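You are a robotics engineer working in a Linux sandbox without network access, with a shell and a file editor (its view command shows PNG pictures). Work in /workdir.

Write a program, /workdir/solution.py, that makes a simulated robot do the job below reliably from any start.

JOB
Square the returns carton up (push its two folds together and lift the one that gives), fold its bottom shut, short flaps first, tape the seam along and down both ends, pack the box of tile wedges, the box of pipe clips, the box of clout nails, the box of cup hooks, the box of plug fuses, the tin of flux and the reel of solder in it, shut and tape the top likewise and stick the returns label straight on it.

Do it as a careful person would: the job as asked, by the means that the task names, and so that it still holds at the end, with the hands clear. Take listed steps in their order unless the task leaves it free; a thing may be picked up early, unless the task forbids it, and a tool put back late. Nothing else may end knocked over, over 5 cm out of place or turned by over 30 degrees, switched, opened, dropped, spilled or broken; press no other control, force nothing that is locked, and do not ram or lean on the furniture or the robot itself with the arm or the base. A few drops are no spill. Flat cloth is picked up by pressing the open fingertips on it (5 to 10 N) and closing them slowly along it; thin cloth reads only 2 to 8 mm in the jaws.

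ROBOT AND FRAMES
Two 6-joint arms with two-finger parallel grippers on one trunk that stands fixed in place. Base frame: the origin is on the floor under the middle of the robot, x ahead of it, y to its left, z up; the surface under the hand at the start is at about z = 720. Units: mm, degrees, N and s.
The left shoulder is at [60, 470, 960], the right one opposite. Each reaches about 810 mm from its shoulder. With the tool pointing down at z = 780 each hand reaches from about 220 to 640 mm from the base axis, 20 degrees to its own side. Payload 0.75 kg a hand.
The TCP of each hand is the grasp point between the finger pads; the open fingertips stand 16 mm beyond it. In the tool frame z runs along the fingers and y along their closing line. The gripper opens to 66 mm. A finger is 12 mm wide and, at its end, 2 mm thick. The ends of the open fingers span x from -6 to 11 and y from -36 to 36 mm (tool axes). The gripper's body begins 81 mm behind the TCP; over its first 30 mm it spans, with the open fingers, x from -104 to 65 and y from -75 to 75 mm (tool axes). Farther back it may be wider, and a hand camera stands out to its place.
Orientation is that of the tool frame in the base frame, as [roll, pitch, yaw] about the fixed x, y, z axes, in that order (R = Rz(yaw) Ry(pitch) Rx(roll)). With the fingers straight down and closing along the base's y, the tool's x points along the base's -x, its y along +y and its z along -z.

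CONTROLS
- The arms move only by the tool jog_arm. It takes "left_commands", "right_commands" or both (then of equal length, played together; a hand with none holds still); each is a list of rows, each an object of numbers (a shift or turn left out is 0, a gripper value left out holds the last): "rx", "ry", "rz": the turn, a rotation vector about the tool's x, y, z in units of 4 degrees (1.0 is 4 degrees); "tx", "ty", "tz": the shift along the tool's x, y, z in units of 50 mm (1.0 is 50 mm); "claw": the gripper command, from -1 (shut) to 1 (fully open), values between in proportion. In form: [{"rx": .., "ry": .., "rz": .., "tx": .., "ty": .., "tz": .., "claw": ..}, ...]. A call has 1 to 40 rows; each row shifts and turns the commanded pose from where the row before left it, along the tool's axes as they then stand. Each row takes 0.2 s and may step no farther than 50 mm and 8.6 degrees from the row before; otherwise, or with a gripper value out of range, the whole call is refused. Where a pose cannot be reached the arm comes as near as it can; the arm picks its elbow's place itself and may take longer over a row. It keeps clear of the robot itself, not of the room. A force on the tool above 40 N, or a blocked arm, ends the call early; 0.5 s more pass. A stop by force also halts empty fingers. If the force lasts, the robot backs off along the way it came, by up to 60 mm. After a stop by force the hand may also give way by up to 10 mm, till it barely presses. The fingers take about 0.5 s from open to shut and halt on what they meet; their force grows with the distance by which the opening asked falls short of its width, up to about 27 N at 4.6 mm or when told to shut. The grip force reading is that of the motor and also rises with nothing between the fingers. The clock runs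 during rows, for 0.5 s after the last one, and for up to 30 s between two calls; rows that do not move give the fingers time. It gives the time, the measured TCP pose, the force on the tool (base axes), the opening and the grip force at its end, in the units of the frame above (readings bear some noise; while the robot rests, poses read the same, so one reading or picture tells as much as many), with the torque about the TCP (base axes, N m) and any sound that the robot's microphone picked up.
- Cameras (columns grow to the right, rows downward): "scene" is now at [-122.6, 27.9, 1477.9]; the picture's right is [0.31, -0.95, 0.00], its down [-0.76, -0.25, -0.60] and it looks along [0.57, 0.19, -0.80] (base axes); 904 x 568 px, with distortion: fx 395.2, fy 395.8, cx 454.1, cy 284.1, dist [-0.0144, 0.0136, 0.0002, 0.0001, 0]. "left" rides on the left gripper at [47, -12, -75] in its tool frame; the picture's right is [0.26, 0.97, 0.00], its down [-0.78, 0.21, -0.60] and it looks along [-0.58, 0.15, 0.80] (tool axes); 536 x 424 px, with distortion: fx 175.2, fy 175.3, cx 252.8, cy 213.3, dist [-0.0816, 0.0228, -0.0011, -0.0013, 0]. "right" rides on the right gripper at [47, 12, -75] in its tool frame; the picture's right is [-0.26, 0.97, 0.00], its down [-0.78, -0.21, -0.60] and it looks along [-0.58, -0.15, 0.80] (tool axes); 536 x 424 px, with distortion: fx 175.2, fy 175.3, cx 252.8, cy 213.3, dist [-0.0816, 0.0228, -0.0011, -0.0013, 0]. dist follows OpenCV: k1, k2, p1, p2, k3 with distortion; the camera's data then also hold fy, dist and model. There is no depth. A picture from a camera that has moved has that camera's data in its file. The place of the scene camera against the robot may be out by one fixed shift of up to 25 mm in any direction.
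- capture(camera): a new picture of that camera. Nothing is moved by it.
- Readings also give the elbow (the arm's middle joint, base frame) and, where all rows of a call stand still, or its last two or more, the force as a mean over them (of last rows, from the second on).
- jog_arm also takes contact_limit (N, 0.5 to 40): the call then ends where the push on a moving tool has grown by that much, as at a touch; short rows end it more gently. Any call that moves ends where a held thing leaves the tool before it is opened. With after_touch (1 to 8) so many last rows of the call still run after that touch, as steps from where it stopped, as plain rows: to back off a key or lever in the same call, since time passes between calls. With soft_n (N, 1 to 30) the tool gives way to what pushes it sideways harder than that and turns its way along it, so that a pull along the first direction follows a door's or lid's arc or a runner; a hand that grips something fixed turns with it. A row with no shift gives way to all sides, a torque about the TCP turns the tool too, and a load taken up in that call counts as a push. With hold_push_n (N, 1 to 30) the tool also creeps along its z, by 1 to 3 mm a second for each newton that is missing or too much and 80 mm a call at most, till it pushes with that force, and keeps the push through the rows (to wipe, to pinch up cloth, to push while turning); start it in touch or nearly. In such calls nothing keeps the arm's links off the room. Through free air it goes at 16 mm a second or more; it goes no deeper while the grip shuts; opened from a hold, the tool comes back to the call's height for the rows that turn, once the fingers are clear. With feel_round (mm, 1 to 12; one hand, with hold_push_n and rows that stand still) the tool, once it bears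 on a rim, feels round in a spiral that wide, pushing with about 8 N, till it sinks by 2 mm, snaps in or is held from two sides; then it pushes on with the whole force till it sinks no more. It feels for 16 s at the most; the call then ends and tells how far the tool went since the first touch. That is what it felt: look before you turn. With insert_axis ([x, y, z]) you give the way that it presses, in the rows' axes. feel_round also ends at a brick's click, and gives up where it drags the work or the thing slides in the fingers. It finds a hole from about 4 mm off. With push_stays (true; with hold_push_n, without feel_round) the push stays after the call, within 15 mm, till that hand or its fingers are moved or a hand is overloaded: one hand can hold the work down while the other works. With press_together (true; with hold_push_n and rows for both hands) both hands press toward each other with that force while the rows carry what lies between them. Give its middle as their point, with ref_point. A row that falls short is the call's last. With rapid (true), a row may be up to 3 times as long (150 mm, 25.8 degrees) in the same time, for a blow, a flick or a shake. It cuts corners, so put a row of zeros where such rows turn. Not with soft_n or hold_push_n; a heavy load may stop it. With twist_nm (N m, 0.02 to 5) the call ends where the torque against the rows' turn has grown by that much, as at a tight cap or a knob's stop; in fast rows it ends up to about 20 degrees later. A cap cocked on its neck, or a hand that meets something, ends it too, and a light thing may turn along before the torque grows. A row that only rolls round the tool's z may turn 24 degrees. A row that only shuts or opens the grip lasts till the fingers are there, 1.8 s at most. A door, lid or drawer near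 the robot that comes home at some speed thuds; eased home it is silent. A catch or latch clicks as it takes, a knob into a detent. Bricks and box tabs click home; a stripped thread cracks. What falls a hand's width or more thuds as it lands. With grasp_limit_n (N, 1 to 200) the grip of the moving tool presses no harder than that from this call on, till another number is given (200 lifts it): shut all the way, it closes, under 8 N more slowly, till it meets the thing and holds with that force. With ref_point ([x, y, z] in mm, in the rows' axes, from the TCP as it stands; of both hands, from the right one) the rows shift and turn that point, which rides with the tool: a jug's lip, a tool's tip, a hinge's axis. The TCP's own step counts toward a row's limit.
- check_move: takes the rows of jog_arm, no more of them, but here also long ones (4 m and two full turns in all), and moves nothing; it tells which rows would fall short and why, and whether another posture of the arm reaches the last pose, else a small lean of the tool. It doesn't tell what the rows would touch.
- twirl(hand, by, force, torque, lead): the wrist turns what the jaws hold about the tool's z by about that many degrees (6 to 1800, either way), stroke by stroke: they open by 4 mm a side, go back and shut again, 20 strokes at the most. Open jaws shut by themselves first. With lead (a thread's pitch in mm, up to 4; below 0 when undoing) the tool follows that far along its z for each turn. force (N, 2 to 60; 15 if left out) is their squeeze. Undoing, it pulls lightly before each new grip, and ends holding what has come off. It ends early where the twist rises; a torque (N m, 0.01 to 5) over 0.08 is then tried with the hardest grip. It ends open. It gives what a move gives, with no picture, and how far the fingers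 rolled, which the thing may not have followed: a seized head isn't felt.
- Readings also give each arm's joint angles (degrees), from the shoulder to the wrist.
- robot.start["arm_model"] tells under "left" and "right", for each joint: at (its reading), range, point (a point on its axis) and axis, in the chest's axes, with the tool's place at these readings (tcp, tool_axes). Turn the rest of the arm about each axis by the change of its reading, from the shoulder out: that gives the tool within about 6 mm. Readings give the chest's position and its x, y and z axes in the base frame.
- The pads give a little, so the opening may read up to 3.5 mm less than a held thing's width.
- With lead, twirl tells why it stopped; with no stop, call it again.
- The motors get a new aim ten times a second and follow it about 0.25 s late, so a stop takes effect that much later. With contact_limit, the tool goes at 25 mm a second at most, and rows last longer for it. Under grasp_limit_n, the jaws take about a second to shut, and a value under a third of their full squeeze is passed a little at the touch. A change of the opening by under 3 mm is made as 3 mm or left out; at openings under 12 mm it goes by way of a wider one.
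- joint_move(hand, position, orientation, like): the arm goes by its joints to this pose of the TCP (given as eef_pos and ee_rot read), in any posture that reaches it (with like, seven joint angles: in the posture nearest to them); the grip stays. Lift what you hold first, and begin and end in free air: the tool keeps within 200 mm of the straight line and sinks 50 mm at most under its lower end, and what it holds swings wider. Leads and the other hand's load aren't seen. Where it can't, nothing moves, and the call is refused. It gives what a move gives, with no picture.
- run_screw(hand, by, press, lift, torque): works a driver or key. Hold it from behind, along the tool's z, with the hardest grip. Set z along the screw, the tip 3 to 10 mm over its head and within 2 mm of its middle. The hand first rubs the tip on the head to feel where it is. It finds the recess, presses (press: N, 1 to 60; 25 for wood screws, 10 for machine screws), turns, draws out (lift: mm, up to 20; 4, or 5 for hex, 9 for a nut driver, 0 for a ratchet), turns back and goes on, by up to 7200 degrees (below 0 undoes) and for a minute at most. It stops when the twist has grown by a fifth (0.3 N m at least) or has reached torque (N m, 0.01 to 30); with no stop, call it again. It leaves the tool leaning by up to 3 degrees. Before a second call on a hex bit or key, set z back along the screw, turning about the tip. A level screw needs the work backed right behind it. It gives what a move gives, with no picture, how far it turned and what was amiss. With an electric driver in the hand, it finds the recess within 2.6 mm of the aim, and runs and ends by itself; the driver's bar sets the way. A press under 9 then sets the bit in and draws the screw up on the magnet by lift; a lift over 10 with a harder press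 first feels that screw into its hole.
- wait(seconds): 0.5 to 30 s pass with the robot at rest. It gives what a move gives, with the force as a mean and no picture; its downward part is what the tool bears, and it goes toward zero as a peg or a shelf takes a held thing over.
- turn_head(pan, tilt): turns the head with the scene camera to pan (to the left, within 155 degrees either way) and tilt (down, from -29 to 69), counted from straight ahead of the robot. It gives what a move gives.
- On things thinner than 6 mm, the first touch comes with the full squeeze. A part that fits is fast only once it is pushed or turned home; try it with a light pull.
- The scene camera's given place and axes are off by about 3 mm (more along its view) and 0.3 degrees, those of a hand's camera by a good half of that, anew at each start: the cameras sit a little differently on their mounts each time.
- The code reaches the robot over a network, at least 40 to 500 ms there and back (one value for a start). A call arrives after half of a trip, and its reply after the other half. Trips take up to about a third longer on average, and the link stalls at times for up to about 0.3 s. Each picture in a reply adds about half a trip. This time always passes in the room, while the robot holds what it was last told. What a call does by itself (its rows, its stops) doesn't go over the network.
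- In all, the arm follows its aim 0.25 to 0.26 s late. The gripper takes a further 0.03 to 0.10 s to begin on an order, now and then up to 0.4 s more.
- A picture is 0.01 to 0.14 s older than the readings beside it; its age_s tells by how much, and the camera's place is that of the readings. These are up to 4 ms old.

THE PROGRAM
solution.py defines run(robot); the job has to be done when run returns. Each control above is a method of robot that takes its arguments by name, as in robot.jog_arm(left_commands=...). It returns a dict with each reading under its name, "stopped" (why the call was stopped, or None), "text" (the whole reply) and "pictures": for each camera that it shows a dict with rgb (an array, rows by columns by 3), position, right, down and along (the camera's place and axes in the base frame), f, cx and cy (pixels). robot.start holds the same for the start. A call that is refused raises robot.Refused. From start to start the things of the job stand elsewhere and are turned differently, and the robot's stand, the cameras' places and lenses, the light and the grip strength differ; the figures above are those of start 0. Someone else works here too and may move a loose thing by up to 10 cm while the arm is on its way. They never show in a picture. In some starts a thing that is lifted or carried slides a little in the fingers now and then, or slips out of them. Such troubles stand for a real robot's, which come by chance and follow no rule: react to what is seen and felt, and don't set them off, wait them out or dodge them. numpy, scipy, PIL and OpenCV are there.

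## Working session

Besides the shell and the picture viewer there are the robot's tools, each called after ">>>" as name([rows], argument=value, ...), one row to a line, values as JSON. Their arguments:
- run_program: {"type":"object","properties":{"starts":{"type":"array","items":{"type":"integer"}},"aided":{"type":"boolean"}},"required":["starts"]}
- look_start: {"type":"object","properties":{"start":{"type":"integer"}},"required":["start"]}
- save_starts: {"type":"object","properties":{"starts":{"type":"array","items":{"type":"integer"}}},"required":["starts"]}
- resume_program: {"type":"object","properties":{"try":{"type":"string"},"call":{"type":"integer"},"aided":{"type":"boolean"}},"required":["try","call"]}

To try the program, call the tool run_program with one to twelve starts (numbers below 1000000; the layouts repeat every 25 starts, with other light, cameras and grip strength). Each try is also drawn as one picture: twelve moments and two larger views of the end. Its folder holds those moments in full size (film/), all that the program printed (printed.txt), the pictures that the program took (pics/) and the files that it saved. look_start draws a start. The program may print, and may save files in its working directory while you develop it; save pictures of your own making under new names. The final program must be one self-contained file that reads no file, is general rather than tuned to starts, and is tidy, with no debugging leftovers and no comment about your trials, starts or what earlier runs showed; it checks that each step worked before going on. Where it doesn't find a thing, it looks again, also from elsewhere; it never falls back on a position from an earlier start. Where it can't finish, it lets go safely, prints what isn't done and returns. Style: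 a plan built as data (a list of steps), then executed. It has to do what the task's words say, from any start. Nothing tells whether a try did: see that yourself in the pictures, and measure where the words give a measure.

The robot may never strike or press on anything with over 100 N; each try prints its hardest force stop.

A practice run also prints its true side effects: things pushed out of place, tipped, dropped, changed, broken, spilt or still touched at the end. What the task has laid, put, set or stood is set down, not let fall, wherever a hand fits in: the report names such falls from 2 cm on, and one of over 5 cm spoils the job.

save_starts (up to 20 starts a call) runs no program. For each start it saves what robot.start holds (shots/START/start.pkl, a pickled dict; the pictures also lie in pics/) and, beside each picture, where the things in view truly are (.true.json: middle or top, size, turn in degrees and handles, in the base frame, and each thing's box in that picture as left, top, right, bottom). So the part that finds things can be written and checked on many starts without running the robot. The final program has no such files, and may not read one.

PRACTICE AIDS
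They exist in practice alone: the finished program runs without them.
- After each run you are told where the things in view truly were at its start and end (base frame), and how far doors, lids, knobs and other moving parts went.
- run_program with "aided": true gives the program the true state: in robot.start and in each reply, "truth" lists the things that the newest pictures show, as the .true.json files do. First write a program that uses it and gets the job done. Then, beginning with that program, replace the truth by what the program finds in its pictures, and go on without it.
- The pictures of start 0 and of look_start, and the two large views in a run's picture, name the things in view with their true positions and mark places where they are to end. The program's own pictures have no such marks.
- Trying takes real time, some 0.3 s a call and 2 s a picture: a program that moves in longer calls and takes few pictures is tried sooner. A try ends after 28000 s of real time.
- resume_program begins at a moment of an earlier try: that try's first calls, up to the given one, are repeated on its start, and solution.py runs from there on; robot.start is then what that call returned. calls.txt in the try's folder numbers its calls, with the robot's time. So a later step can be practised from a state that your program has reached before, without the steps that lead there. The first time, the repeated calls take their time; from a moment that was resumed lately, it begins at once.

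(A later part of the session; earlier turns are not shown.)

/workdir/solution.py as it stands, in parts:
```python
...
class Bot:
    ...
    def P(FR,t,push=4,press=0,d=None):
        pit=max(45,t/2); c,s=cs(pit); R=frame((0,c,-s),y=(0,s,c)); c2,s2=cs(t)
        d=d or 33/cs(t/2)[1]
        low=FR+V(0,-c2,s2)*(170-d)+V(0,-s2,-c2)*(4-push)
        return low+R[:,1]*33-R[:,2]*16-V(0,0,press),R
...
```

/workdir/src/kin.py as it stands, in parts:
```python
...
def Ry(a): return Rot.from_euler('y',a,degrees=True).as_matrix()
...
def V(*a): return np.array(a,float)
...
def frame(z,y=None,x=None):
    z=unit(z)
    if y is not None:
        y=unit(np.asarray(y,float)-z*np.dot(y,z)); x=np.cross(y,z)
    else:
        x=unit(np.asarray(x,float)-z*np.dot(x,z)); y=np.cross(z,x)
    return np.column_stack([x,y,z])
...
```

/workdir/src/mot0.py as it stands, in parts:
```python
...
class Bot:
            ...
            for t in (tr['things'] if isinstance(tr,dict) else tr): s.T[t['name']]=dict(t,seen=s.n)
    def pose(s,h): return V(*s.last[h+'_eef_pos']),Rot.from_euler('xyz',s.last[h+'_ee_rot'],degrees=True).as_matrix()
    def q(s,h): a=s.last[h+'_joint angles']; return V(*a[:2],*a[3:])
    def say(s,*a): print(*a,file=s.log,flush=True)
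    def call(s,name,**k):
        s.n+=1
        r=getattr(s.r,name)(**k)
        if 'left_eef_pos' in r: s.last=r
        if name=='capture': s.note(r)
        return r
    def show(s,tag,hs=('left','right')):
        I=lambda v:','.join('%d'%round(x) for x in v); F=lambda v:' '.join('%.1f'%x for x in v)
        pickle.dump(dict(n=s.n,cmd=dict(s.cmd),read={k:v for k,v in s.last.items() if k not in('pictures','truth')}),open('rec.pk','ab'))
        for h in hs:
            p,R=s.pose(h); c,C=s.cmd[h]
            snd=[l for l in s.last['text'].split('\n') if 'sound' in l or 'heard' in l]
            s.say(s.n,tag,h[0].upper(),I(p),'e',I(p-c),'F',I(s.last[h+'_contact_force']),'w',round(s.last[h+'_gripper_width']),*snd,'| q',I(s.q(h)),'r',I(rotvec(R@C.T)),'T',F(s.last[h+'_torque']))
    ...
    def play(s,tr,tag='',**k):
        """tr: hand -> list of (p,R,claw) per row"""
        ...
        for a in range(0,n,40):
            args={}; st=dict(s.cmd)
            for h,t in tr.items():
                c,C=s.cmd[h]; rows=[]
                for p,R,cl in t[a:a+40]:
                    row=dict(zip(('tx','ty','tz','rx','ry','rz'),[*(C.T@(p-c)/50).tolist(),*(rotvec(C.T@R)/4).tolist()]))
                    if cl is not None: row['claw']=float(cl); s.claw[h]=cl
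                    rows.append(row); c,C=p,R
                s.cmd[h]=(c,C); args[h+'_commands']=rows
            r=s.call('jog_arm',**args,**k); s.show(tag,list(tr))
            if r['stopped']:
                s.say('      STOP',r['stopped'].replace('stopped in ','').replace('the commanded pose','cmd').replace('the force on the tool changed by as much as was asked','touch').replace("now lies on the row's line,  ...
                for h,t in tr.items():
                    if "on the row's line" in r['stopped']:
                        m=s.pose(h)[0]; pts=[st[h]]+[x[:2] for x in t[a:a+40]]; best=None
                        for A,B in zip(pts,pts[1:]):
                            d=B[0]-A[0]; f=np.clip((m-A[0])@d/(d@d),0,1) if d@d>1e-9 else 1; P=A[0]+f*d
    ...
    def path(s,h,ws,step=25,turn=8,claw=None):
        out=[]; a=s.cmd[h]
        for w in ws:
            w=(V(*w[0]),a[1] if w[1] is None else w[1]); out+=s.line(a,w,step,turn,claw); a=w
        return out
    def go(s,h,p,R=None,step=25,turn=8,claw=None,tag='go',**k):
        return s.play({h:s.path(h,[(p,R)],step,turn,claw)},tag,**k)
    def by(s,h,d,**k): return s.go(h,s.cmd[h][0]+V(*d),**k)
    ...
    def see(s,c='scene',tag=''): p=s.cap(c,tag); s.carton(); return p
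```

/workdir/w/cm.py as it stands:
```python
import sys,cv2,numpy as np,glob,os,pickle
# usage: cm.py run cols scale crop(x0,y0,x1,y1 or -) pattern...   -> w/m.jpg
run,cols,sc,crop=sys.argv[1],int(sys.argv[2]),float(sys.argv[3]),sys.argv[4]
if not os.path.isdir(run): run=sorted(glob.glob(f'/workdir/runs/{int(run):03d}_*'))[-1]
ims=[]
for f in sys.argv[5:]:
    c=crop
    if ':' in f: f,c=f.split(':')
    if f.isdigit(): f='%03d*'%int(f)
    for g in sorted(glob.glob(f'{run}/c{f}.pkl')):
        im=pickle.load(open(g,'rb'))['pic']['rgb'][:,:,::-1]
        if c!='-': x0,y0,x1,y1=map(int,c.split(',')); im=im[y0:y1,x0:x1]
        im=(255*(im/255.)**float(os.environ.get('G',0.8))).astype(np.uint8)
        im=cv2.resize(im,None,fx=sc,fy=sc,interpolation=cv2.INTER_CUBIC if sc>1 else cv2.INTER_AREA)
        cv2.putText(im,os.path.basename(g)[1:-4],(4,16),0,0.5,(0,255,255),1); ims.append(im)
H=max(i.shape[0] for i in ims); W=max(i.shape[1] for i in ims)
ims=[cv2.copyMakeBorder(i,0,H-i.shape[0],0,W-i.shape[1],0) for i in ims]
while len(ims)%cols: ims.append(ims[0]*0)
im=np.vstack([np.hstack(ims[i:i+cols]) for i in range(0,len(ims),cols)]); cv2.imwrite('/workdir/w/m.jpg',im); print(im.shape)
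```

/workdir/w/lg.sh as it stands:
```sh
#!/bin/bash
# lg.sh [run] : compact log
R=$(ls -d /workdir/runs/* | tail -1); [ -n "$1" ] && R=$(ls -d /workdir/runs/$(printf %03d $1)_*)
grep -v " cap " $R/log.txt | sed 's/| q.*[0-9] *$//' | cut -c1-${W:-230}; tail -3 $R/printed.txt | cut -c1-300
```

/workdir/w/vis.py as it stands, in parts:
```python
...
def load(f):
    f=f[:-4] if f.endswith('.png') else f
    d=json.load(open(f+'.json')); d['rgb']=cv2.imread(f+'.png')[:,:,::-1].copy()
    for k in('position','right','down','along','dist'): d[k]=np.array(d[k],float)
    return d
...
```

```bash
cd /workdir
tail -1 runs/014_start7/calls.txt
cat > src/e4.py <<'EOF'
def cs(a): return np.cos(np.radians(a)),np.sin(np.radians(a))
tip=lambda p,R: V(*p)-R[:,2]*16
def run(robot):
    b=Bot(robot); b.see()
    C=V(385,-116,808); S={'left':1,'right':-1}
    def grasp(h,C,rot,gap,up=35):
        R0=frame((0,-S[h],0),x=(0,0,-1)); A=Ry(rot)
        return tip(C+A@V(0,S[h]*(124+gap),up),A@R0),A@R0
    def both(ws,step=20,tag='both',**k): 
        tr={h:b.path(h,[w(h) for w in ws],step) for h in S}; return b.play(tr,tag,**k)
    b.by('right',(0,-40,60))
    for h in S: b.go(h,*grasp(h,C+V(0,0,100),0,40),claw=1)
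    both([lambda h:grasp(h,C+V(0,0,5),0,25),lambda h:grasp(h,C+V(0,0,5),0,-9)],step=8); b.see()
    C1=V(400,-100,950)
    both([lambda h:grasp(h,C+V(0,0,40),0,-9),lambda h:grasp(h,C1,0,-9)]+[(lambda h,a=a:grasp(h,C1,a,-9)) for a in range(6,91,6)],step=12); b.see()
    C2=V(400,-100,720+136+3)
    both([lambda h:grasp(h,C2,90,-9)],step=6); b.see()
    both([lambda h:grasp(h,C2,90,30)],step=6); b.see()
    b.say([(n,t.get('centre'),t.get('pivot')) for n,t in b.T.items() if 'carton' in n and t['seen']==b.n])
    def fl(h,phi,r=62,off=0):
        c,s=cs(70); R=frame((0,-S[h]*c,-s),x=(0,-S[h],0)); c,s=cs(phi)
        return tip(V(400,-100+S[h]*120,906)+V(0,-S[h]*s,c)*r+V(0,S[h]*c,s)*(8+off),R)+V(3,0,3),R
    both([lambda h:(fl(h,0,62,60)[0],fl(h,0)[1]),lambda h:fl(h,0,62,10)]); b.see()
    for top,hold in ((90,0),(90,0),(90,20),(135,0),(135,0),(135,10)):
        both([(lambda h,a=a:fl(h,a)) for a in range(0,top+1,5)],step=8,tag=f'fold{top}'); b.see()
        if hold: b.call('wait',seconds=hold); b.show('hold')
        both([(lambda h,a=a:fl(h,a)) for a in range(top,-1,-10)],step=12,tag='back'); b.see()
EOF
cat src/kin.py src/mot0.py src/e4.py > solution.py
```

```text
88 155.0 s capture
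```

>>> resume_program(try="runs/014_start7", call=88, aided=true)

```text
start 7: the program crashed; ended at 157 s after 2 calls; force stops 2, the hardest at 40 N; side effects: none; picture: runs/015_start7/film.png
truly, at the start (base frame, mm): returns carton middle [390.0, -75.0, 722.0], turned -90.0 degrees; box of tile wedges middle [391.0, 173.0, 738.0], turned -16.0 degrees; returns carton inside top [345.0, -75.0, 808.0], turned -90.0 degrees; box of pipe clips middle [247.0, 144.0, 737.0], turned -10.0 degrees; box of clout nails middle [556.0, 247.0, 736.0], turned 45.0 degrees; box of cup hooks middle [244.0, 295.0, 734.0], turned -54.0 degrees; box of plug fuses middle [572.0, -89.0, 731.0], turned -177.0 degrees; tin of flux middle [621.0, 72.0, 737.0], turned -66.0 degrees; reel of solder middle [452.0, 312.0, 734.0], turned -78.0 degrees; returns label middle [615.0, -395.0, 795.0], turned -90.0 degrees; returns carton front bottom flap middle [296.0, -75.0, 722.0], turned to 0.0 degrees (shut 90.0, open 0.0); returns carton left bottom flap middle [300.0, -40.0, 729.0], turned to 0.0 degrees (shut 90.0, open 0.0); returns carton left wall middle [390.0, -40.0, 729.0], turned to 2.0 degrees (shut 90.0, open 0.0); returns carton back bottom flap middle [296.0, -245.0, 732.0], turned to 0.0 degrees (shut 90.0, open 0.0); returns carton back wall middle [390.0, -245.0, 732.0], turned to 178.0 degrees (shut 90.0, open 0.0); returns carton left top flap middle [480.0, -40.0, 729.0], turned to 0.0 degrees (shut 90.0, open 0.0)
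truly, at the end (base frame, mm): returns carton middle [385.0, -116.0, 722.0], turned -91.0 degrees; box of tile wedges middle [391.0, 194.0, 738.0], turned -16.0 degrees; returns carton inside top [340.0, -115.0, 808.0], turned -91.0 degrees; box of pipe clips middle [247.0, 144.0, 737.0], turned -10.0 degrees; box of clout nails middle [556.0, 247.0, 736.0], turned 45.0 degrees; box of cup hooks middle [244.0, 295.0, 734.0], turned -54.0 degrees; box of plug fuses middle [580.0, -86.0, 731.0], turned 177.0 degrees; tin of flux middle [621.0, 72.0, 737.0], turned -66.0 degrees; reel of solder middle [452.0, 312.0, 734.0], turned -78.0 degrees; returns label middle [615.0, -395.0, 795.0], turned -90.0 degrees; returns carton right wall middle [382.0, -238.0, 809.0], turned to 90.0 degrees (shut 90.0, open 0.0); returns carton right top flap middle [472.0, -240.0, 808.0], turned to -0.0 degrees (shut 90.0, open 0.0); returns carton right bottom flap middle [292.0, -236.0, 808.0], turned to -0.0 degrees (shut 90.0, open 0.0); returns carton back wall middle [385.0, -116.0, 895.0], turned to 90.0 degrees (shut 90.0, open 0.0); returns carton back top flap middle [478.0, -118.0, 895.0], turned to 0.0 degrees (shut 90.0, open 0.0); returns carton back bottom flap middle [291.0, -114.0, 895.0], turned to 0.0 degrees (shut 90.0, open 0.0)
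truly, parts that move: returns carton front bottom flap turns from 90 (shut) to 0 (open) degrees: 0 at the start, 0 to 0.1 on the way, 0.1 at the end; returns carton left bottom flap turns from 90 (shut) to 0 (open) degrees: 0 at the start, 0 to 0 on the way, 0 at the end; returns carton left wall turns from 90 (shut) to 0 (open) degrees: 2 at the start, 2 to 110.8 on the way, 110.8 at the end; returns carton back bottom flap turns from 90 (shut) to 0 (open) degrees: 0 at the start, 0 to 0 on the way, 0 at the end; returns carton back wall turns from 90 (shut) to 0 (open) degrees: 178 at the start, 45 to 178 on the way, 90 at the end; returns carton left top flap turns from 90 (shut) to 0 (open) degrees: 0 at the start, 0 to 0 on the way, 0 at the end; returns carton right wall turns from 90 (shut) to 0 (open) degrees: 29.6 at the start, 29.6 to 135 on the way, 90 at the end; returns carton right bottom flap turns from 90 (shut) to 0 (open) degrees: -0 at the start, -0 to -0 on the way, -0 at the end
Traceback (most recent call last):
  File "solution.py", line 156, in run
    for h in S: b.go(h,*grasp(h,C+V(0,0,100),0,40),claw=1)
                ~~~~^^^^^^^^^^^^^^^^^^^^^^^^^^^^^^^^^^^^^^
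  File "solution.py", line 122, in go
    return s.play({h:s.path(h,[(p,R)],step,turn,claw)},tag,**k)
           ~~~~~~^^^^^^^^^^^^^^^^^^^^^^^^^^^^^^^^^^^^^^^^^^^^^^
  File "solution.py", line 89, in play
    if m<0: raise Unreachable(f'{tag} {h} row {i} {p} q {q}')
            ^^^^^^^^^^^^^^^^^^^^^^^^^^^^^^^^^^^^^^^^^^^^^^^^^
<run_path>.Unreachable: go left row 15 [372.67391304 134.60869565 952.8       ] q [ 21.52933769  28.44628591 106.44423168  84.87953805  82.60054672
 176.83801482]
```

```bash
cd /workdir; W=600 w/lg.sh | sed 's/ gun .*\]\]//' | grep -v " go \| back "; python3 w/cm.py 15 6 1.0 300,130,630,420 '*scene'
```

```text
    C [385.0, -116.0, 722.0] y-91.0 t0 rw=90 rtf=-0 rbf=-0 bw=90 btf=0 bbf=0 fbf=0
            ^^^^^^^^^^^^^^^^^^^^^^^^^^^^^^^^^^^^^^^^^^^^^^^^^
 176.83801482]
(290, 1980, 3)
```

```bash
cd /workdir; python3 - <<'EOF'
s=open('src/e4.py').read()
s=s.replace("R0=frame((0,-S[h],0),x=(0,0,-1))","R0=frame((0.36,-S[h],0),x=(-1,0,0))").replace("up=35","up=30").replace("V(0,S[h]*(124+gap),up)","V(-5,S[h]*(124+gap),up)")
open('src/e4.py','w').write(s)
EOF
cat src/kin.py src/mot0.py src/e4.py > solution.py
cat > w/dry.py <<'EOF'
# dry run of solution.py against a perfect kinematic robot: catches python errors and unreachable rows
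import sys,os,pickle,glob,numpy as np
os.makedirs('/workdir/w/dry',exist_ok=True); src=open('/workdir/solution.py').read(); os.chdir('/workdir/w/dry')
G={}; exec(src,G); Rot=G['Rot']
run,n=int(sys.argv[1]),int(sys.argv[2]) if len(sys.argv)>2 else None
d=sorted(glob.glob(f'/workdir/runs/{run:03d}_*'))[-1]
cs=sorted(glob.glob(d+'/c*_scene.pkl')); f=[c for c in cs if n is None or int(os.path.basename(c)[1:4])<=n][-1]; D=pickle.load(open(f,'rb'))
class Fake:
    class Refused(Exception): pass
    def __init__(s):
        s.start=dict(D['read'],truth=D['truth']); s.st=dict(s.start); s.P={h:(np.array(s.st[h+'_eef_pos']),Rot.from_euler('xyz',s.st[h+'_ee_rot'],degrees=True).as_matrix()) for h in('left','right')}
    def put(s,h,p,R,like=None):
        a=like or s.st[h+'_joint angles']; q0=np.array([*a[:2],*a[3:]]); q=min(G['ik'](h,p,R),key=lambda x:np.abs(x[0]-q0).sum())[0]
        s.P[h]=(p,R); s.st=dict(s.st,**{h+'_eef_pos':list(p),h+'_ee_rot':list(Rot.from_matrix(R).as_euler('xyz',degrees=True)),h+'_joint angles':[*q[:2],0,*q[2:]]},stopped=None,text='')
    def jog_arm(s,**k):
        for h in('left','right'):
            for r in k.get(h+'_commands') or []:
                p,R=s.P[h]; t=50*np.array([r['tx'],r['ty'],r['tz']]); v=4*np.array([r['rx'],r['ry'],r['rz']]); assert np.linalg.norm(t)<50.1 and np.linalg.norm(v)<8.61
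                s.put(h,p+R@t,R@Rot.from_rotvec(v,degrees=True).as_matrix())
        return s.st
    def joint_move(s,hand,position,orientation,like=None): s.put(hand,np.array(position),Rot.from_euler('xyz',orientation,degrees=True).as_matrix(),like); return s.st
    def capture(s,camera): return {'pictures':{camera:D['pic']},'truth':D['truth']}
    def __getattr__(s,n): return lambda **k:s.st
import traceback
try: G['run'](Fake()); print('dry ok')
except Exception as e: print(traceback.format_exc()[-600:]); os.system('tail -2 log.txt')
EOF
python3 w/dry.py 14
```

```text
dry ok
```

```bash
cd /workdir; ls; ls runs src w; cat src/kin.py; cat src/mot0.py; cat src/e4.py
```

```text
pics
runs
shots
solution.py
src
start0
w
runs:
003_start7
004_start7
005_start7
006_start7
007_start7
008_start7
009_start7
010_start7
011_start7
012_start7
013_start7
014_start7
015_start7

src:
e1.py
e2.py
e3.py
e4.py
kin.py
mot0.py

w:
all0.jpg
all18.jpg
all9.jpg
cm.py
dry
dry.py
lg.sh
m.jpg
mont.py
vis.py
import numpy as np
from scipy.spatial.transform import Rotation as Rot
def Rx(a): return Rot.from_euler('x',a,degrees=True).as_matrix()
def Ry(a): return Rot.from_euler('y',a,degrees=True).as_matrix()
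def Rz(a): return Rot.from_euler('z',a,degrees=True).as_matrix()
def V(*a): return np.array(a,float)
def unit(v): v=np.asarray(v,float); return v/np.linalg.norm(v)
SH={'left':V(60,470,960),'right':V(60,-470,960)}
SG={'left':-1,'right':1}
UP_L=np.hypot(300,60); UP_A=np.degrees(np.arctan2(60,300)); FO_L=300.; HA_L=199.7
LIM=np.array([[-175,175],[-104,70],[2,178],[-175,175],[-105,126],[-175,175]],float)
def fk(h,q):
    s=SG[h]; A=Rz(s*q[0])
    el=SH[h]+A@Ry(q[1]+UP_A)@V(0,0,UP_L)
    F=A@Ry(q[1]+q[2]); w=el+F[:,2]*FO_L
    R=F@Rz(s*q[3])@Ry(q[4])@Rz(s*q[5])
    return w+R[:,2]*HA_L,R,el,w
def ik(h,p,R):
    """both wrist postures (elbow up); list of (q, margin)"""
    s=SG[h]; w=np.asarray(p,float)-R[:,2]*HA_L-SH[h]
    d=np.linalg.norm(w)
    if d>UP_L+FO_L-0.5: return []
    yaw=np.degrees(np.arctan2(w[1],w[0])); el=np.degrees(np.arctan2(np.hypot(w[0],w[1]),w[2]))
    a=np.degrees(np.arccos((UP_L**2+d*d-FO_L**2)/(2*UP_L*d)))
    b=np.degrees(np.arccos((FO_L**2+d*d-UP_L**2)/(2*FO_L*d)))
    q2=el-a-UP_A; q3=el+b-q2
    W=(Rz(yaw)@Ry(el+b)).T@R
    out=[]
    for sg in (1,-1):
        q5=sg*np.degrees(np.arccos(np.clip(W[2,2],-1,1)))
        q4=np.degrees(np.arctan2(sg*W[1,2],sg*W[0,2])); q6=np.degrees(np.arctan2(sg*W[2,1],-sg*W[2,0]))
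        q=V(s*yaw,q2,q3,s*q4,q5,s*q6)
        out.append((q,float(np.min(np.minimum(q-LIM[:,0],LIM[:,1]-q)))))
    return out
def frame(z,y=None,x=None):
    z=unit(z)
    if y is not None:
        y=unit(np.asarray(y,float)-z*np.dot(y,z)); x=np.cross(y,z)
    else:
        x=unit(np.asarray(x,float)-z*np.dot(x,z)); y=np.cross(z,x)
    return np.column_stack([x,y,z])
DOWN=frame((0,0,-1),(0,1,0))
import pickle,time
class Unreachable(Exception): pass
def rotvec(R): return Rot.from_matrix(R).as_rotvec(degrees=True)
def rotm(v): return Rot.from_rotvec(v,degrees=True).as_matrix()
def ang(A,B): return float(np.linalg.norm(rotvec(A.T@B)))
class Bot:
    def __init__(s,robot):
        s.r=robot; s.last=robot.start; s.cmd={}; s.claw={'left':1,'right':1}; s.n=0; s.log=open('log.txt','w'); s.T={}; s.t0=time.time(); s.npic=0
        try:
            for h in SH: s.cmd[h]=s.pose(h)
        except KeyError: pass
        s.note(robot.start)
    def note(s,r):
        tr=r.get('truth')
        if tr:
            for t in (tr['things'] if isinstance(tr,dict) else tr): s.T[t['name']]=dict(t,seen=s.n)
    def pose(s,h): return V(*s.last[h+'_eef_pos']),Rot.from_euler('xyz',s.last[h+'_ee_rot'],degrees=True).as_matrix()
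    def q(s,h): a=s.last[h+'_joint angles']; return V(*a[:2],*a[3:])
    def say(s,*a): print(*a,file=s.log,flush=True)
    def call(s,name,**k):
        s.n+=1
        r=getattr(s.r,name)(**k)
        if 'left_eef_pos' in r: s.last=r
        if name=='capture': s.note(r)
        return r
    def show(s,tag,hs=('left','right')):
        I=lambda v:','.join('%d'%round(x) for x in v); F=lambda v:' '.join('%.1f'%x for x in v)
        pickle.dump(dict(n=s.n,cmd=dict(s.cmd),read={k:v for k,v in s.last.items() if k not in('pictures','truth')}),open('rec.pk','ab'))
        for h in hs:
            p,R=s.pose(h); c,C=s.cmd[h]
            snd=[l for l in s.last['text'].split('\n') if 'sound' in l or 'heard' in l]
            s.say(s.n,tag,h[0].upper(),I(p),'e',I(p-c),'F',I(s.last[h+'_contact_force']),'w',round(s.last[h+'_gripper_width']),*snd,'| q',I(s.q(h)),'r',I(rotvec(R@C.T)),'T',F(s.last[h+'_torque']))
    def jm(s,h,p,R,flip=0):
        q=ik(h,p,R)[flip][0]
        r=s.call('joint_move',hand=h,position=[float(v) for v in p],orientation=Rot.from_matrix(R).as_euler('xyz',degrees=True).tolist(),like=[*map(float,q[:2]),0,*map(float,q[2:])])
        s.cmd[h]=(V(*p),R); s.show('jm',[h]); return r
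    def play(s,tr,tag='',**k):
        """tr: hand -> list of (p,R,claw) per row"""
        n=max(len(t) for t in tr.values())
        tr={h:list(t)+[t[-1]]*(n-len(t)) for h,t in tr.items()}
        for h,t in tr.items():
            q=s.q(h)
            for i,(p,R,_) in enumerate(t):
                sol=ik(h,p,R)
                if not sol: raise Unreachable(f'{tag} {h} row {i} {p}')
                q,m=min(sol,key=lambda a:np.abs(a[0]-q).sum())
                if m<0: raise Unreachable(f'{tag} {h} row {i} {p} q {q}')
        for a in range(0,n,40):
            args={}; st=dict(s.cmd)
            for h,t in tr.items():
                c,C=s.cmd[h]; rows=[]
                for p,R,cl in t[a:a+40]:
                    row=dict(zip(('tx','ty','tz','rx','ry','rz'),[*(C.T@(p-c)/50).tolist(),*(rotvec(C.T@R)/4).tolist()]))
                    if cl is not None: row['claw']=float(cl); s.claw[h]=cl
                    rows.append(row); c,C=p,R
                s.cmd[h]=(c,C); args[h+'_commands']=rows
            r=s.call('jog_arm',**args,**k); s.show(tag,list(tr))
            if r['stopped']:
                s.say('      STOP',r['stopped'].replace('stopped in ','').replace('the commanded pose','cmd').replace('the force on the tool changed by as much as was asked','touch').replace("now lies on the row's line, as far along as the tool got",'on line')[:200])
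                for h,t in tr.items():
                    if "on the row's line" in r['stopped']:
                        m=s.pose(h)[0]; pts=[st[h]]+[x[:2] for x in t[a:a+40]]; best=None
                        for A,B in zip(pts,pts[1:]):
                            d=B[0]-A[0]; f=np.clip((m-A[0])@d/(d@d),0,1) if d@d>1e-9 else 1; P=A[0]+f*d
                            if best is None or np.linalg.norm(P-m)<best[0]: best=(np.linalg.norm(P-m),P,A[1]@rotm(rotvec(A[1].T@B[1])*f))
                        s.cmd[h]=best[1:]
                    else: s.cmd[h]=s.pose(h)
                break
        return r
    def line(s,a,b,step=25,turn=8,claw=None,n=None):
        (c,C),(p,R)=a[:2],b[:2]; p=V(*p)
        n=n or int(max(1,np.ceil(np.linalg.norm(p-c)/step),np.ceil(ang(C,R)/turn))); rv=rotvec(C.T@R)
        return [(c+(p-c)*i/n,C@rotm(rv*i/n),claw) for i in range(1,n+1)]
    def path(s,h,ws,step=25,turn=8,claw=None):
        out=[]; a=s.cmd[h]
        for w in ws:
            w=(V(*w[0]),a[1] if w[1] is None else w[1]); out+=s.line(a,w,step,turn,claw); a=w
        return out
    def go(s,h,p,R=None,step=25,turn=8,claw=None,tag='go',**k):
        return s.play({h:s.path(h,[(p,R)],step,turn,claw)},tag,**k)
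    def by(s,h,d,**k): return s.go(h,s.cmd[h][0]+V(*d),**k)
    def settle(s,h,p,R=None,it=2,tol=1.5):
        for i in range(it):
            m,M=s.pose(h); c,C=s.cmd[h]; e=V(*p)-m
            if np.linalg.norm(e)<tol: break
            s.go(h,c+e,C if R is None else R@M.T@C,tag='settle')
    def grip(s,h,cl,**k): return s.play({h:[(*s.cmd[h],cl)]},'grip',**k)
    def cap(s,c,tag=''):
        r=s.call('capture',camera=c); pic=r['pictures'][c]; s.npic+=1
        s.say(s.n,'cap',c,tag)
        pickle.dump(dict(pic=pic,truth=r.get('truth'),read={k:v for k,v in s.last.items() if k not in('pictures','truth')}),open(f'c{s.n:03d}_{c}.pkl','wb'))
        return pic
    def carton(s):
        o=[]
        for n,t in s.T.items():
            if t['seen']!=s.n: continue
            if n=='returns carton': o.append(f"C {t['centre']} y{t['yaw']} t{t['tilt']}")
            elif 'now' in t: o.append(''.join(w[0] for w in n.split()[2:])+f"={t['now']:.0f}")
            elif 'gun' in n: o.append(f"gun {t['centre']} y{t['yaw']} t{t['tilt']} h{t.get('handles')}")
            elif 'tape' in n: o.append(str(t))
        s.say('   ',' '.join(o))
    def see(s,c='scene',tag=''): p=s.cap(c,tag); s.carton(); return p
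def cs(a): return np.cos(np.radians(a)),np.sin(np.radians(a))
tip=lambda p,R: V(*p)-R[:,2]*16
def run(robot):
    b=Bot(robot); b.see()
    C=V(385,-116,808); S={'left':1,'right':-1}
    def grasp(h,C,rot,gap,up=30):
        R0=frame((0.36,-S[h],0),x=(-1,0,0)); A=Ry(rot)
        return tip(C+A@V(-5,S[h]*(124+gap),up),A@R0),A@R0
    def both(ws,step=20,tag='both',**k): 
        tr={h:b.path(h,[w(h) for w in ws],step) for h in S}; return b.play(tr,tag,**k)
    b.by('right',(0,-40,60))
    for h in S: b.go(h,*grasp(h,C+V(0,0,100),0,40),claw=1)
    both([lambda h:grasp(h,C+V(0,0,5),0,25),lambda h:grasp(h,C+V(0,0,5),0,-9)],step=8); b.see()
    C1=V(400,-100,950)
    both([lambda h:grasp(h,C+V(0,0,40),0,-9),lambda h:grasp(h,C1,0,-9)]+[(lambda h,a=a:grasp(h,C1,a,-9)) for a in range(6,91,6)],step=12); b.see()
    C2=V(400,-100,720+136+3)
    both([lambda h:grasp(h,C2,90,-9)],step=6); b.see()
    both([lambda h:grasp(h,C2,90,30)],step=6); b.see()
    b.say([(n,t.get('centre'),t.get('pivot')) for n,t in b.T.items() if 'carton' in n and t['seen']==b.n])
    def fl(h,phi,r=62,off=0):
        c,s=cs(70); R=frame((0,-S[h]*c,-s),x=(0,-S[h],0)); c,s=cs(phi)
        return tip(V(400,-100+S[h]*120,906)+V(0,-S[h]*s,c)*r+V(0,S[h]*c,s)*(8+off),R)+V(3,0,3),R
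    both([lambda h:(fl(h,0,62,60)[0],fl(h,0)[1]),lambda h:fl(h,0,62,10)]); b.see()
    for top,hold in ((90,0),(90,0),(90,20),(135,0),(135,0),(135,10)):
        both([(lambda h,a=a:fl(h,a)) for a in range(0,top+1,5)],step=8,tag=f'fold{top}'); b.see()
        if hold: b.call('wait',seconds=hold); b.show('hold')
        both([(lambda h,a=a:fl(h,a)) for a in range(top,-1,-10)],step=12,tag='back'); b.see()
```

>>> resume_program(try="runs/014_start7", call=88, aided=true)

```text
start 7: the program ran to its end; ended at 272 s after 40 calls; force stops 0; side effects: returns front bottom is still touched; picture: runs/016_start7/film.png
truly, at the start (base frame, mm): returns carton middle [390.0, -75.0, 722.0], turned -90.0 degrees; box of tile wedges middle [391.0, 173.0, 738.0], turned -16.0 degrees; returns carton inside top [345.0, -75.0, 808.0], turned -90.0 degrees; box of pipe clips middle [247.0, 144.0, 737.0], turned -10.0 degrees; box of clout nails middle [556.0, 247.0, 736.0], turned 45.0 degrees; box of cup hooks middle [244.0, 295.0, 734.0], turned -54.0 degrees; box of plug fuses middle [572.0, -89.0, 731.0], turned -177.0 degrees; tin of flux middle [621.0, 72.0, 737.0], turned -66.0 degrees; reel of solder middle [452.0, 312.0, 734.0], turned -78.0 degrees; returns label middle [615.0, -395.0, 795.0], turned -90.0 degrees; returns carton front bottom flap middle [296.0, -75.0, 722.0], turned to 0.0 degrees (shut 90.0, open 0.0); returns carton left bottom flap middle [300.0, -40.0, 729.0], turned to 0.0 degrees (shut 90.0, open 0.0); returns carton left wall middle [390.0, -40.0, 729.0], turned to 2.0 degrees (shut 90.0, open 0.0); returns carton back bottom flap middle [296.0, -245.0, 732.0], turned to 0.0 degrees (shut 90.0, open 0.0); returns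 carton back wall middle [390.0, -245.0, 732.0], turned to 178.0 degrees (shut 90.0, open 0.0); returns carton left top flap middle [480.0, -40.0, 729.0], turned to 0.0 degrees (shut 90.0, open 0.0)
truly, at the end (base frame, mm): returns carton middle [295.0, -85.0, 785.0], turned -111.0 degrees; box of tile wedges middle [391.0, 194.0, 738.0], turned -16.0 degrees; returns carton inside top [299.0, -87.0, 883.0], turned -111.0 degrees; box of pipe clips middle [247.0, 144.0, 737.0], turned -10.0 degrees; box of clout nails middle [556.0, 247.0, 736.0], turned 45.0 degrees; box of cup hooks middle [244.0, 295.0, 734.0], turned -54.0 degrees; box of plug fuses middle [580.0, -86.0, 731.0], turned 177.0 degrees; tin of flux middle [621.0, 72.0, 737.0], turned -66.0 degrees; reel of solder middle [452.0, 312.0, 734.0], turned -78.0 degrees; returns label middle [615.0, -395.0, 795.0], turned -90.0 degrees; returns carton back wall middle [327.0, -201.0, 910.0], turned to 124.7 degrees (shut 90.0, open 0.0); returns carton back top flap middle [403.0, -230.0, 863.0], turned to 1.1 degrees (shut 90.0, open 0.0); returns carton left wall middle [355.0, -30.0, 849.0], turned to 55.3 degrees (shut 90.0, open 0.0); returns carton left bottom flap middle [282.0, -2.0, 893.0], turned to 0.1 degrees (shut 90.0, open 0.0); returns carton back bottom flap middle [251.0, -172.0, 957.0], turned to 0.0 degrees (shut 90.0, open 0.0); returns carton left top flap middle [428.0, -57.0, 805.0], turned to -1.2 degrees (shut 90.0, open 0.0)
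truly, parts that move: returns carton front bottom flap turns from 90 (shut) to 0 (open) degrees: 0 at the start, 0 to 0.1 on the way, 0.1 at the end; returns carton left bottom flap turns from 90 (shut) to 0 (open) degrees: 0 at the start, 0 to 0.1 on the way, 0.1 at the end; returns carton left wall turns from 90 (shut) to 0 (open) degrees: 2 at the start, 2 to 90 on the way, 55.3 at the end; returns carton back bottom flap turns from 90 (shut) to 0 (open) degrees: 0 at the start, 0 to 0 on the way, 0 at the end; returns carton back wall turns from 90 (shut) to 0 (open) degrees: 178 at the start, 90 to 178 on the way, 124.7 at the end; returns carton left top flap turns from 90 (shut) to 0 (open) degrees: 0 at the start, -1.2 to 0.1 on the way, -1.2 at the end; returns carton right wall turns from 90 (shut) to 0 (open) degrees: 90 at the start, 55.9 to 90 on the way, 55.9 at the end; returns carton right top flap turns from 90 (shut) to 0 (open) degrees: -0 at the start, -0 to 0.2 on the way, 0.2 at the end
```

```bash
cd /workdir; cat w/lg.sh; bash w/lg.sh runs/016_start7 | head -80; ls runs/016_start7
```

```text
#!/bin/bash
# lg.sh [run] : compact log
R=$(ls -d /workdir/runs/* | tail -1); [ -n "$1" ] && R=$(ls -d /workdir/runs/$(printf %03d $1)_*)
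grep -v " cap " $R/log.txt | sed 's/| q.*[0-9] *$//' | cut -c1-${W:-230}; tail -3 $R/printed.txt | cut -c1-300
c001_scene.pkl
c006_scene.pkl
c008_scene.pkl
c010_scene.pkl
c012_scene.pkl
c014_scene.pkl
c016_scene.pkl
c018_scene.pkl
c020_scene.pkl
c022_scene.pkl
c024_scene.pkl
c027_scene.pkl
c029_scene.pkl
c031_scene.pkl
c033_scene.pkl
c035_scene.pkl
c037_scene.pkl
c040_scene.pkl
calls.txt
film
film.png
log.txt
pics
printed.txt
rec.pk
solution.pyw/lg.sh: line 3: printf: runs/016_start7: invalid number
ls: cannot access '/workdir/runs/000_*': No such file or directory
grep: /log.txt: No such file or directory
tail: cannot open '/printed.txt' for reading: No such file or directory
```

View /workdir/runs/016_start7/film.png

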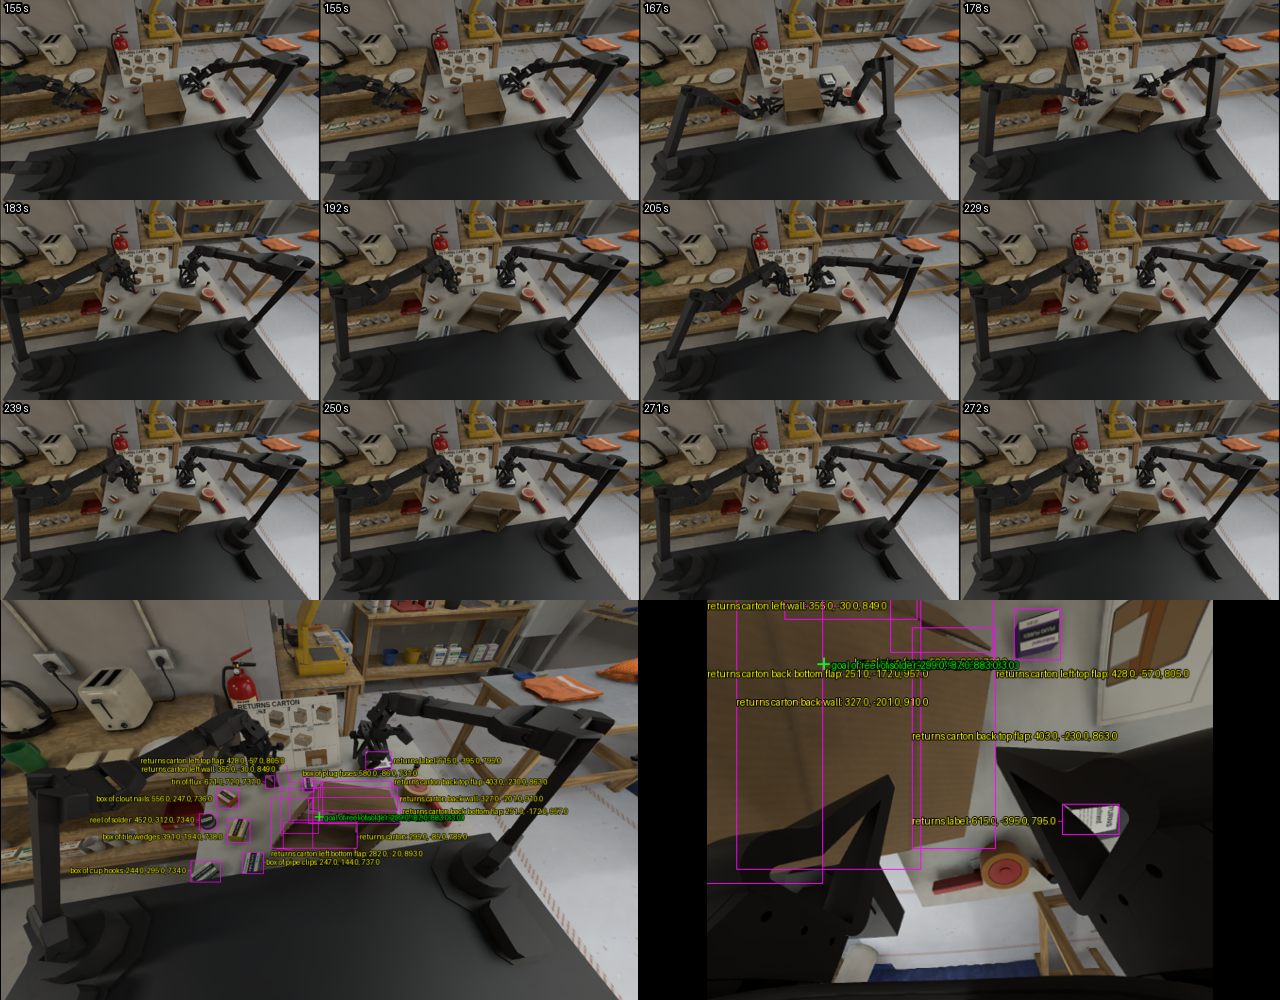

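```bash
cd /workdir; bash w/lg.sh 16 | head -30; python3 w/cm.py 16 2 1.0 250,100,750,450 c001 c006 c008 c010
```

```text
    C [385.0, -116.0, 722.0] y-91.0 t0 rw=90 rtf=-0 rbf=-0 bw=90 btf=0 bbf=0 fbf=0
2 go R 390,-320,977 e -2,1,-2 F 0,0,-2 w 66 
3 go L 374,66,938 e -1,3,0 F -1,2,2 w 66 
4 go R 376,-294,947 e 2,1,9 F 0,0,2 w 66 
5 both L 402,37,844 e 27,23,1 F -4,20,8 w 65 
5 both R 395,-271,852 e 20,-25,9 F -3,-18,4 w 66 
    C [409.0, -118.0, 722.0] y-93.0 t0 rw=90 rtf=-0 rbf=-0 bw=90 lw=90 lbf=0 ltf=0
7 both L 430,30,958 e 0,0,-2 F -4,2,0 w 66 
7 both R 428,-229,968 e -2,1,7 F -3,-1,1 w 66 
    C [288.0, -96.0, 789.0] y-114.0 t32 rtf=-0 bw=97 btf=0 lw=83 lbf=0 ltf=0
9 both L 431,31,870 e 1,1,1 F -2,2,2 w 66 
9 both R 433,-232,879 e 3,-1,10 F 0,0,1 w 66 
    C [287.0, -95.0, 789.0] y-113.0 t32 rtf=0 bw=128 btf=1 lw=52 lbf=0 ltf=-1
11 both L 429,68,858 e -1,-1,-12 F 3,-2,-4 w 66 
11 both R 434,-268,877 e 4,1,7 F 1,1,1 w 66 
    C [287.0, -95.0, 789.0] y-113.0 t32 rtf=0 bw=125 btf=1 lw=55 lbf=0 ltf=-1
[('returns carton', [287.0, -95.0, 789.0], None), ('returns carton right top flap', [325.0, -296.0, 802.0], [291.0, -281.0, 824.0]), ('returns carton back wall', [318.0, -214.0, 911.0], [270.0, -324.0, 909.0]), ('returns carton ba
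13 both L 404,46,983 e 1,3,-3 F -4,4,0 w 66 
13 both R 400,-246,991 e -2,-3,5 F -2,-2,-2 w 66 
    C [287.0, -95.0, 789.0] y-113.0 t32 rw=56 bw=124 btf=1 bbf=0 lw=56 lbf=0
15 fold90 L 406,-35,932 e 3,2,0 F -2,3,1 w 66 
15 fold90 R 405,-165,942 e 2,-2,10 F 0,-1,2 w 66 
    C [287.0, -95.0, 789.0] y-113.0 t32 bw=124 btf=1 bbf=0 lw=56 lbf=0 ltf=-1
17 back L 404,33,972 e 1,-1,-14 F 5,-6,0 w 66 
17 back R 404,-234,986 e 2,0,0 F 4,2,0 w 66 
    C [287.0, -95.0, 789.0] y-113.0 t32 bw=124 btf=1 bbf=0 lw=56 lbf=0 ltf=-1
19 fold90 L 406,-34,934 e 3,2,2 F 0,0,2 w 66 
19 fold90 R 405,-166,942 e 2,-3,9 F 0,0,2 w 66 
    C [287.0, -95.0, 789.0] y-113.0 t32 bw=124 btf=1 bbf=0 lw=56 lbf=0 ltf=-1
21 back L 405,33,972 e 2,0,-14 F 4,-6,0 w 66 Traceback (most recent call last):
  File "/workdir/w/cm.py", line 16, in <module>
    H=max(i.shape[0] for i in ims); W=max(i.shape[1] for i in ims)
ValueError: max() iterable argument is empty
```

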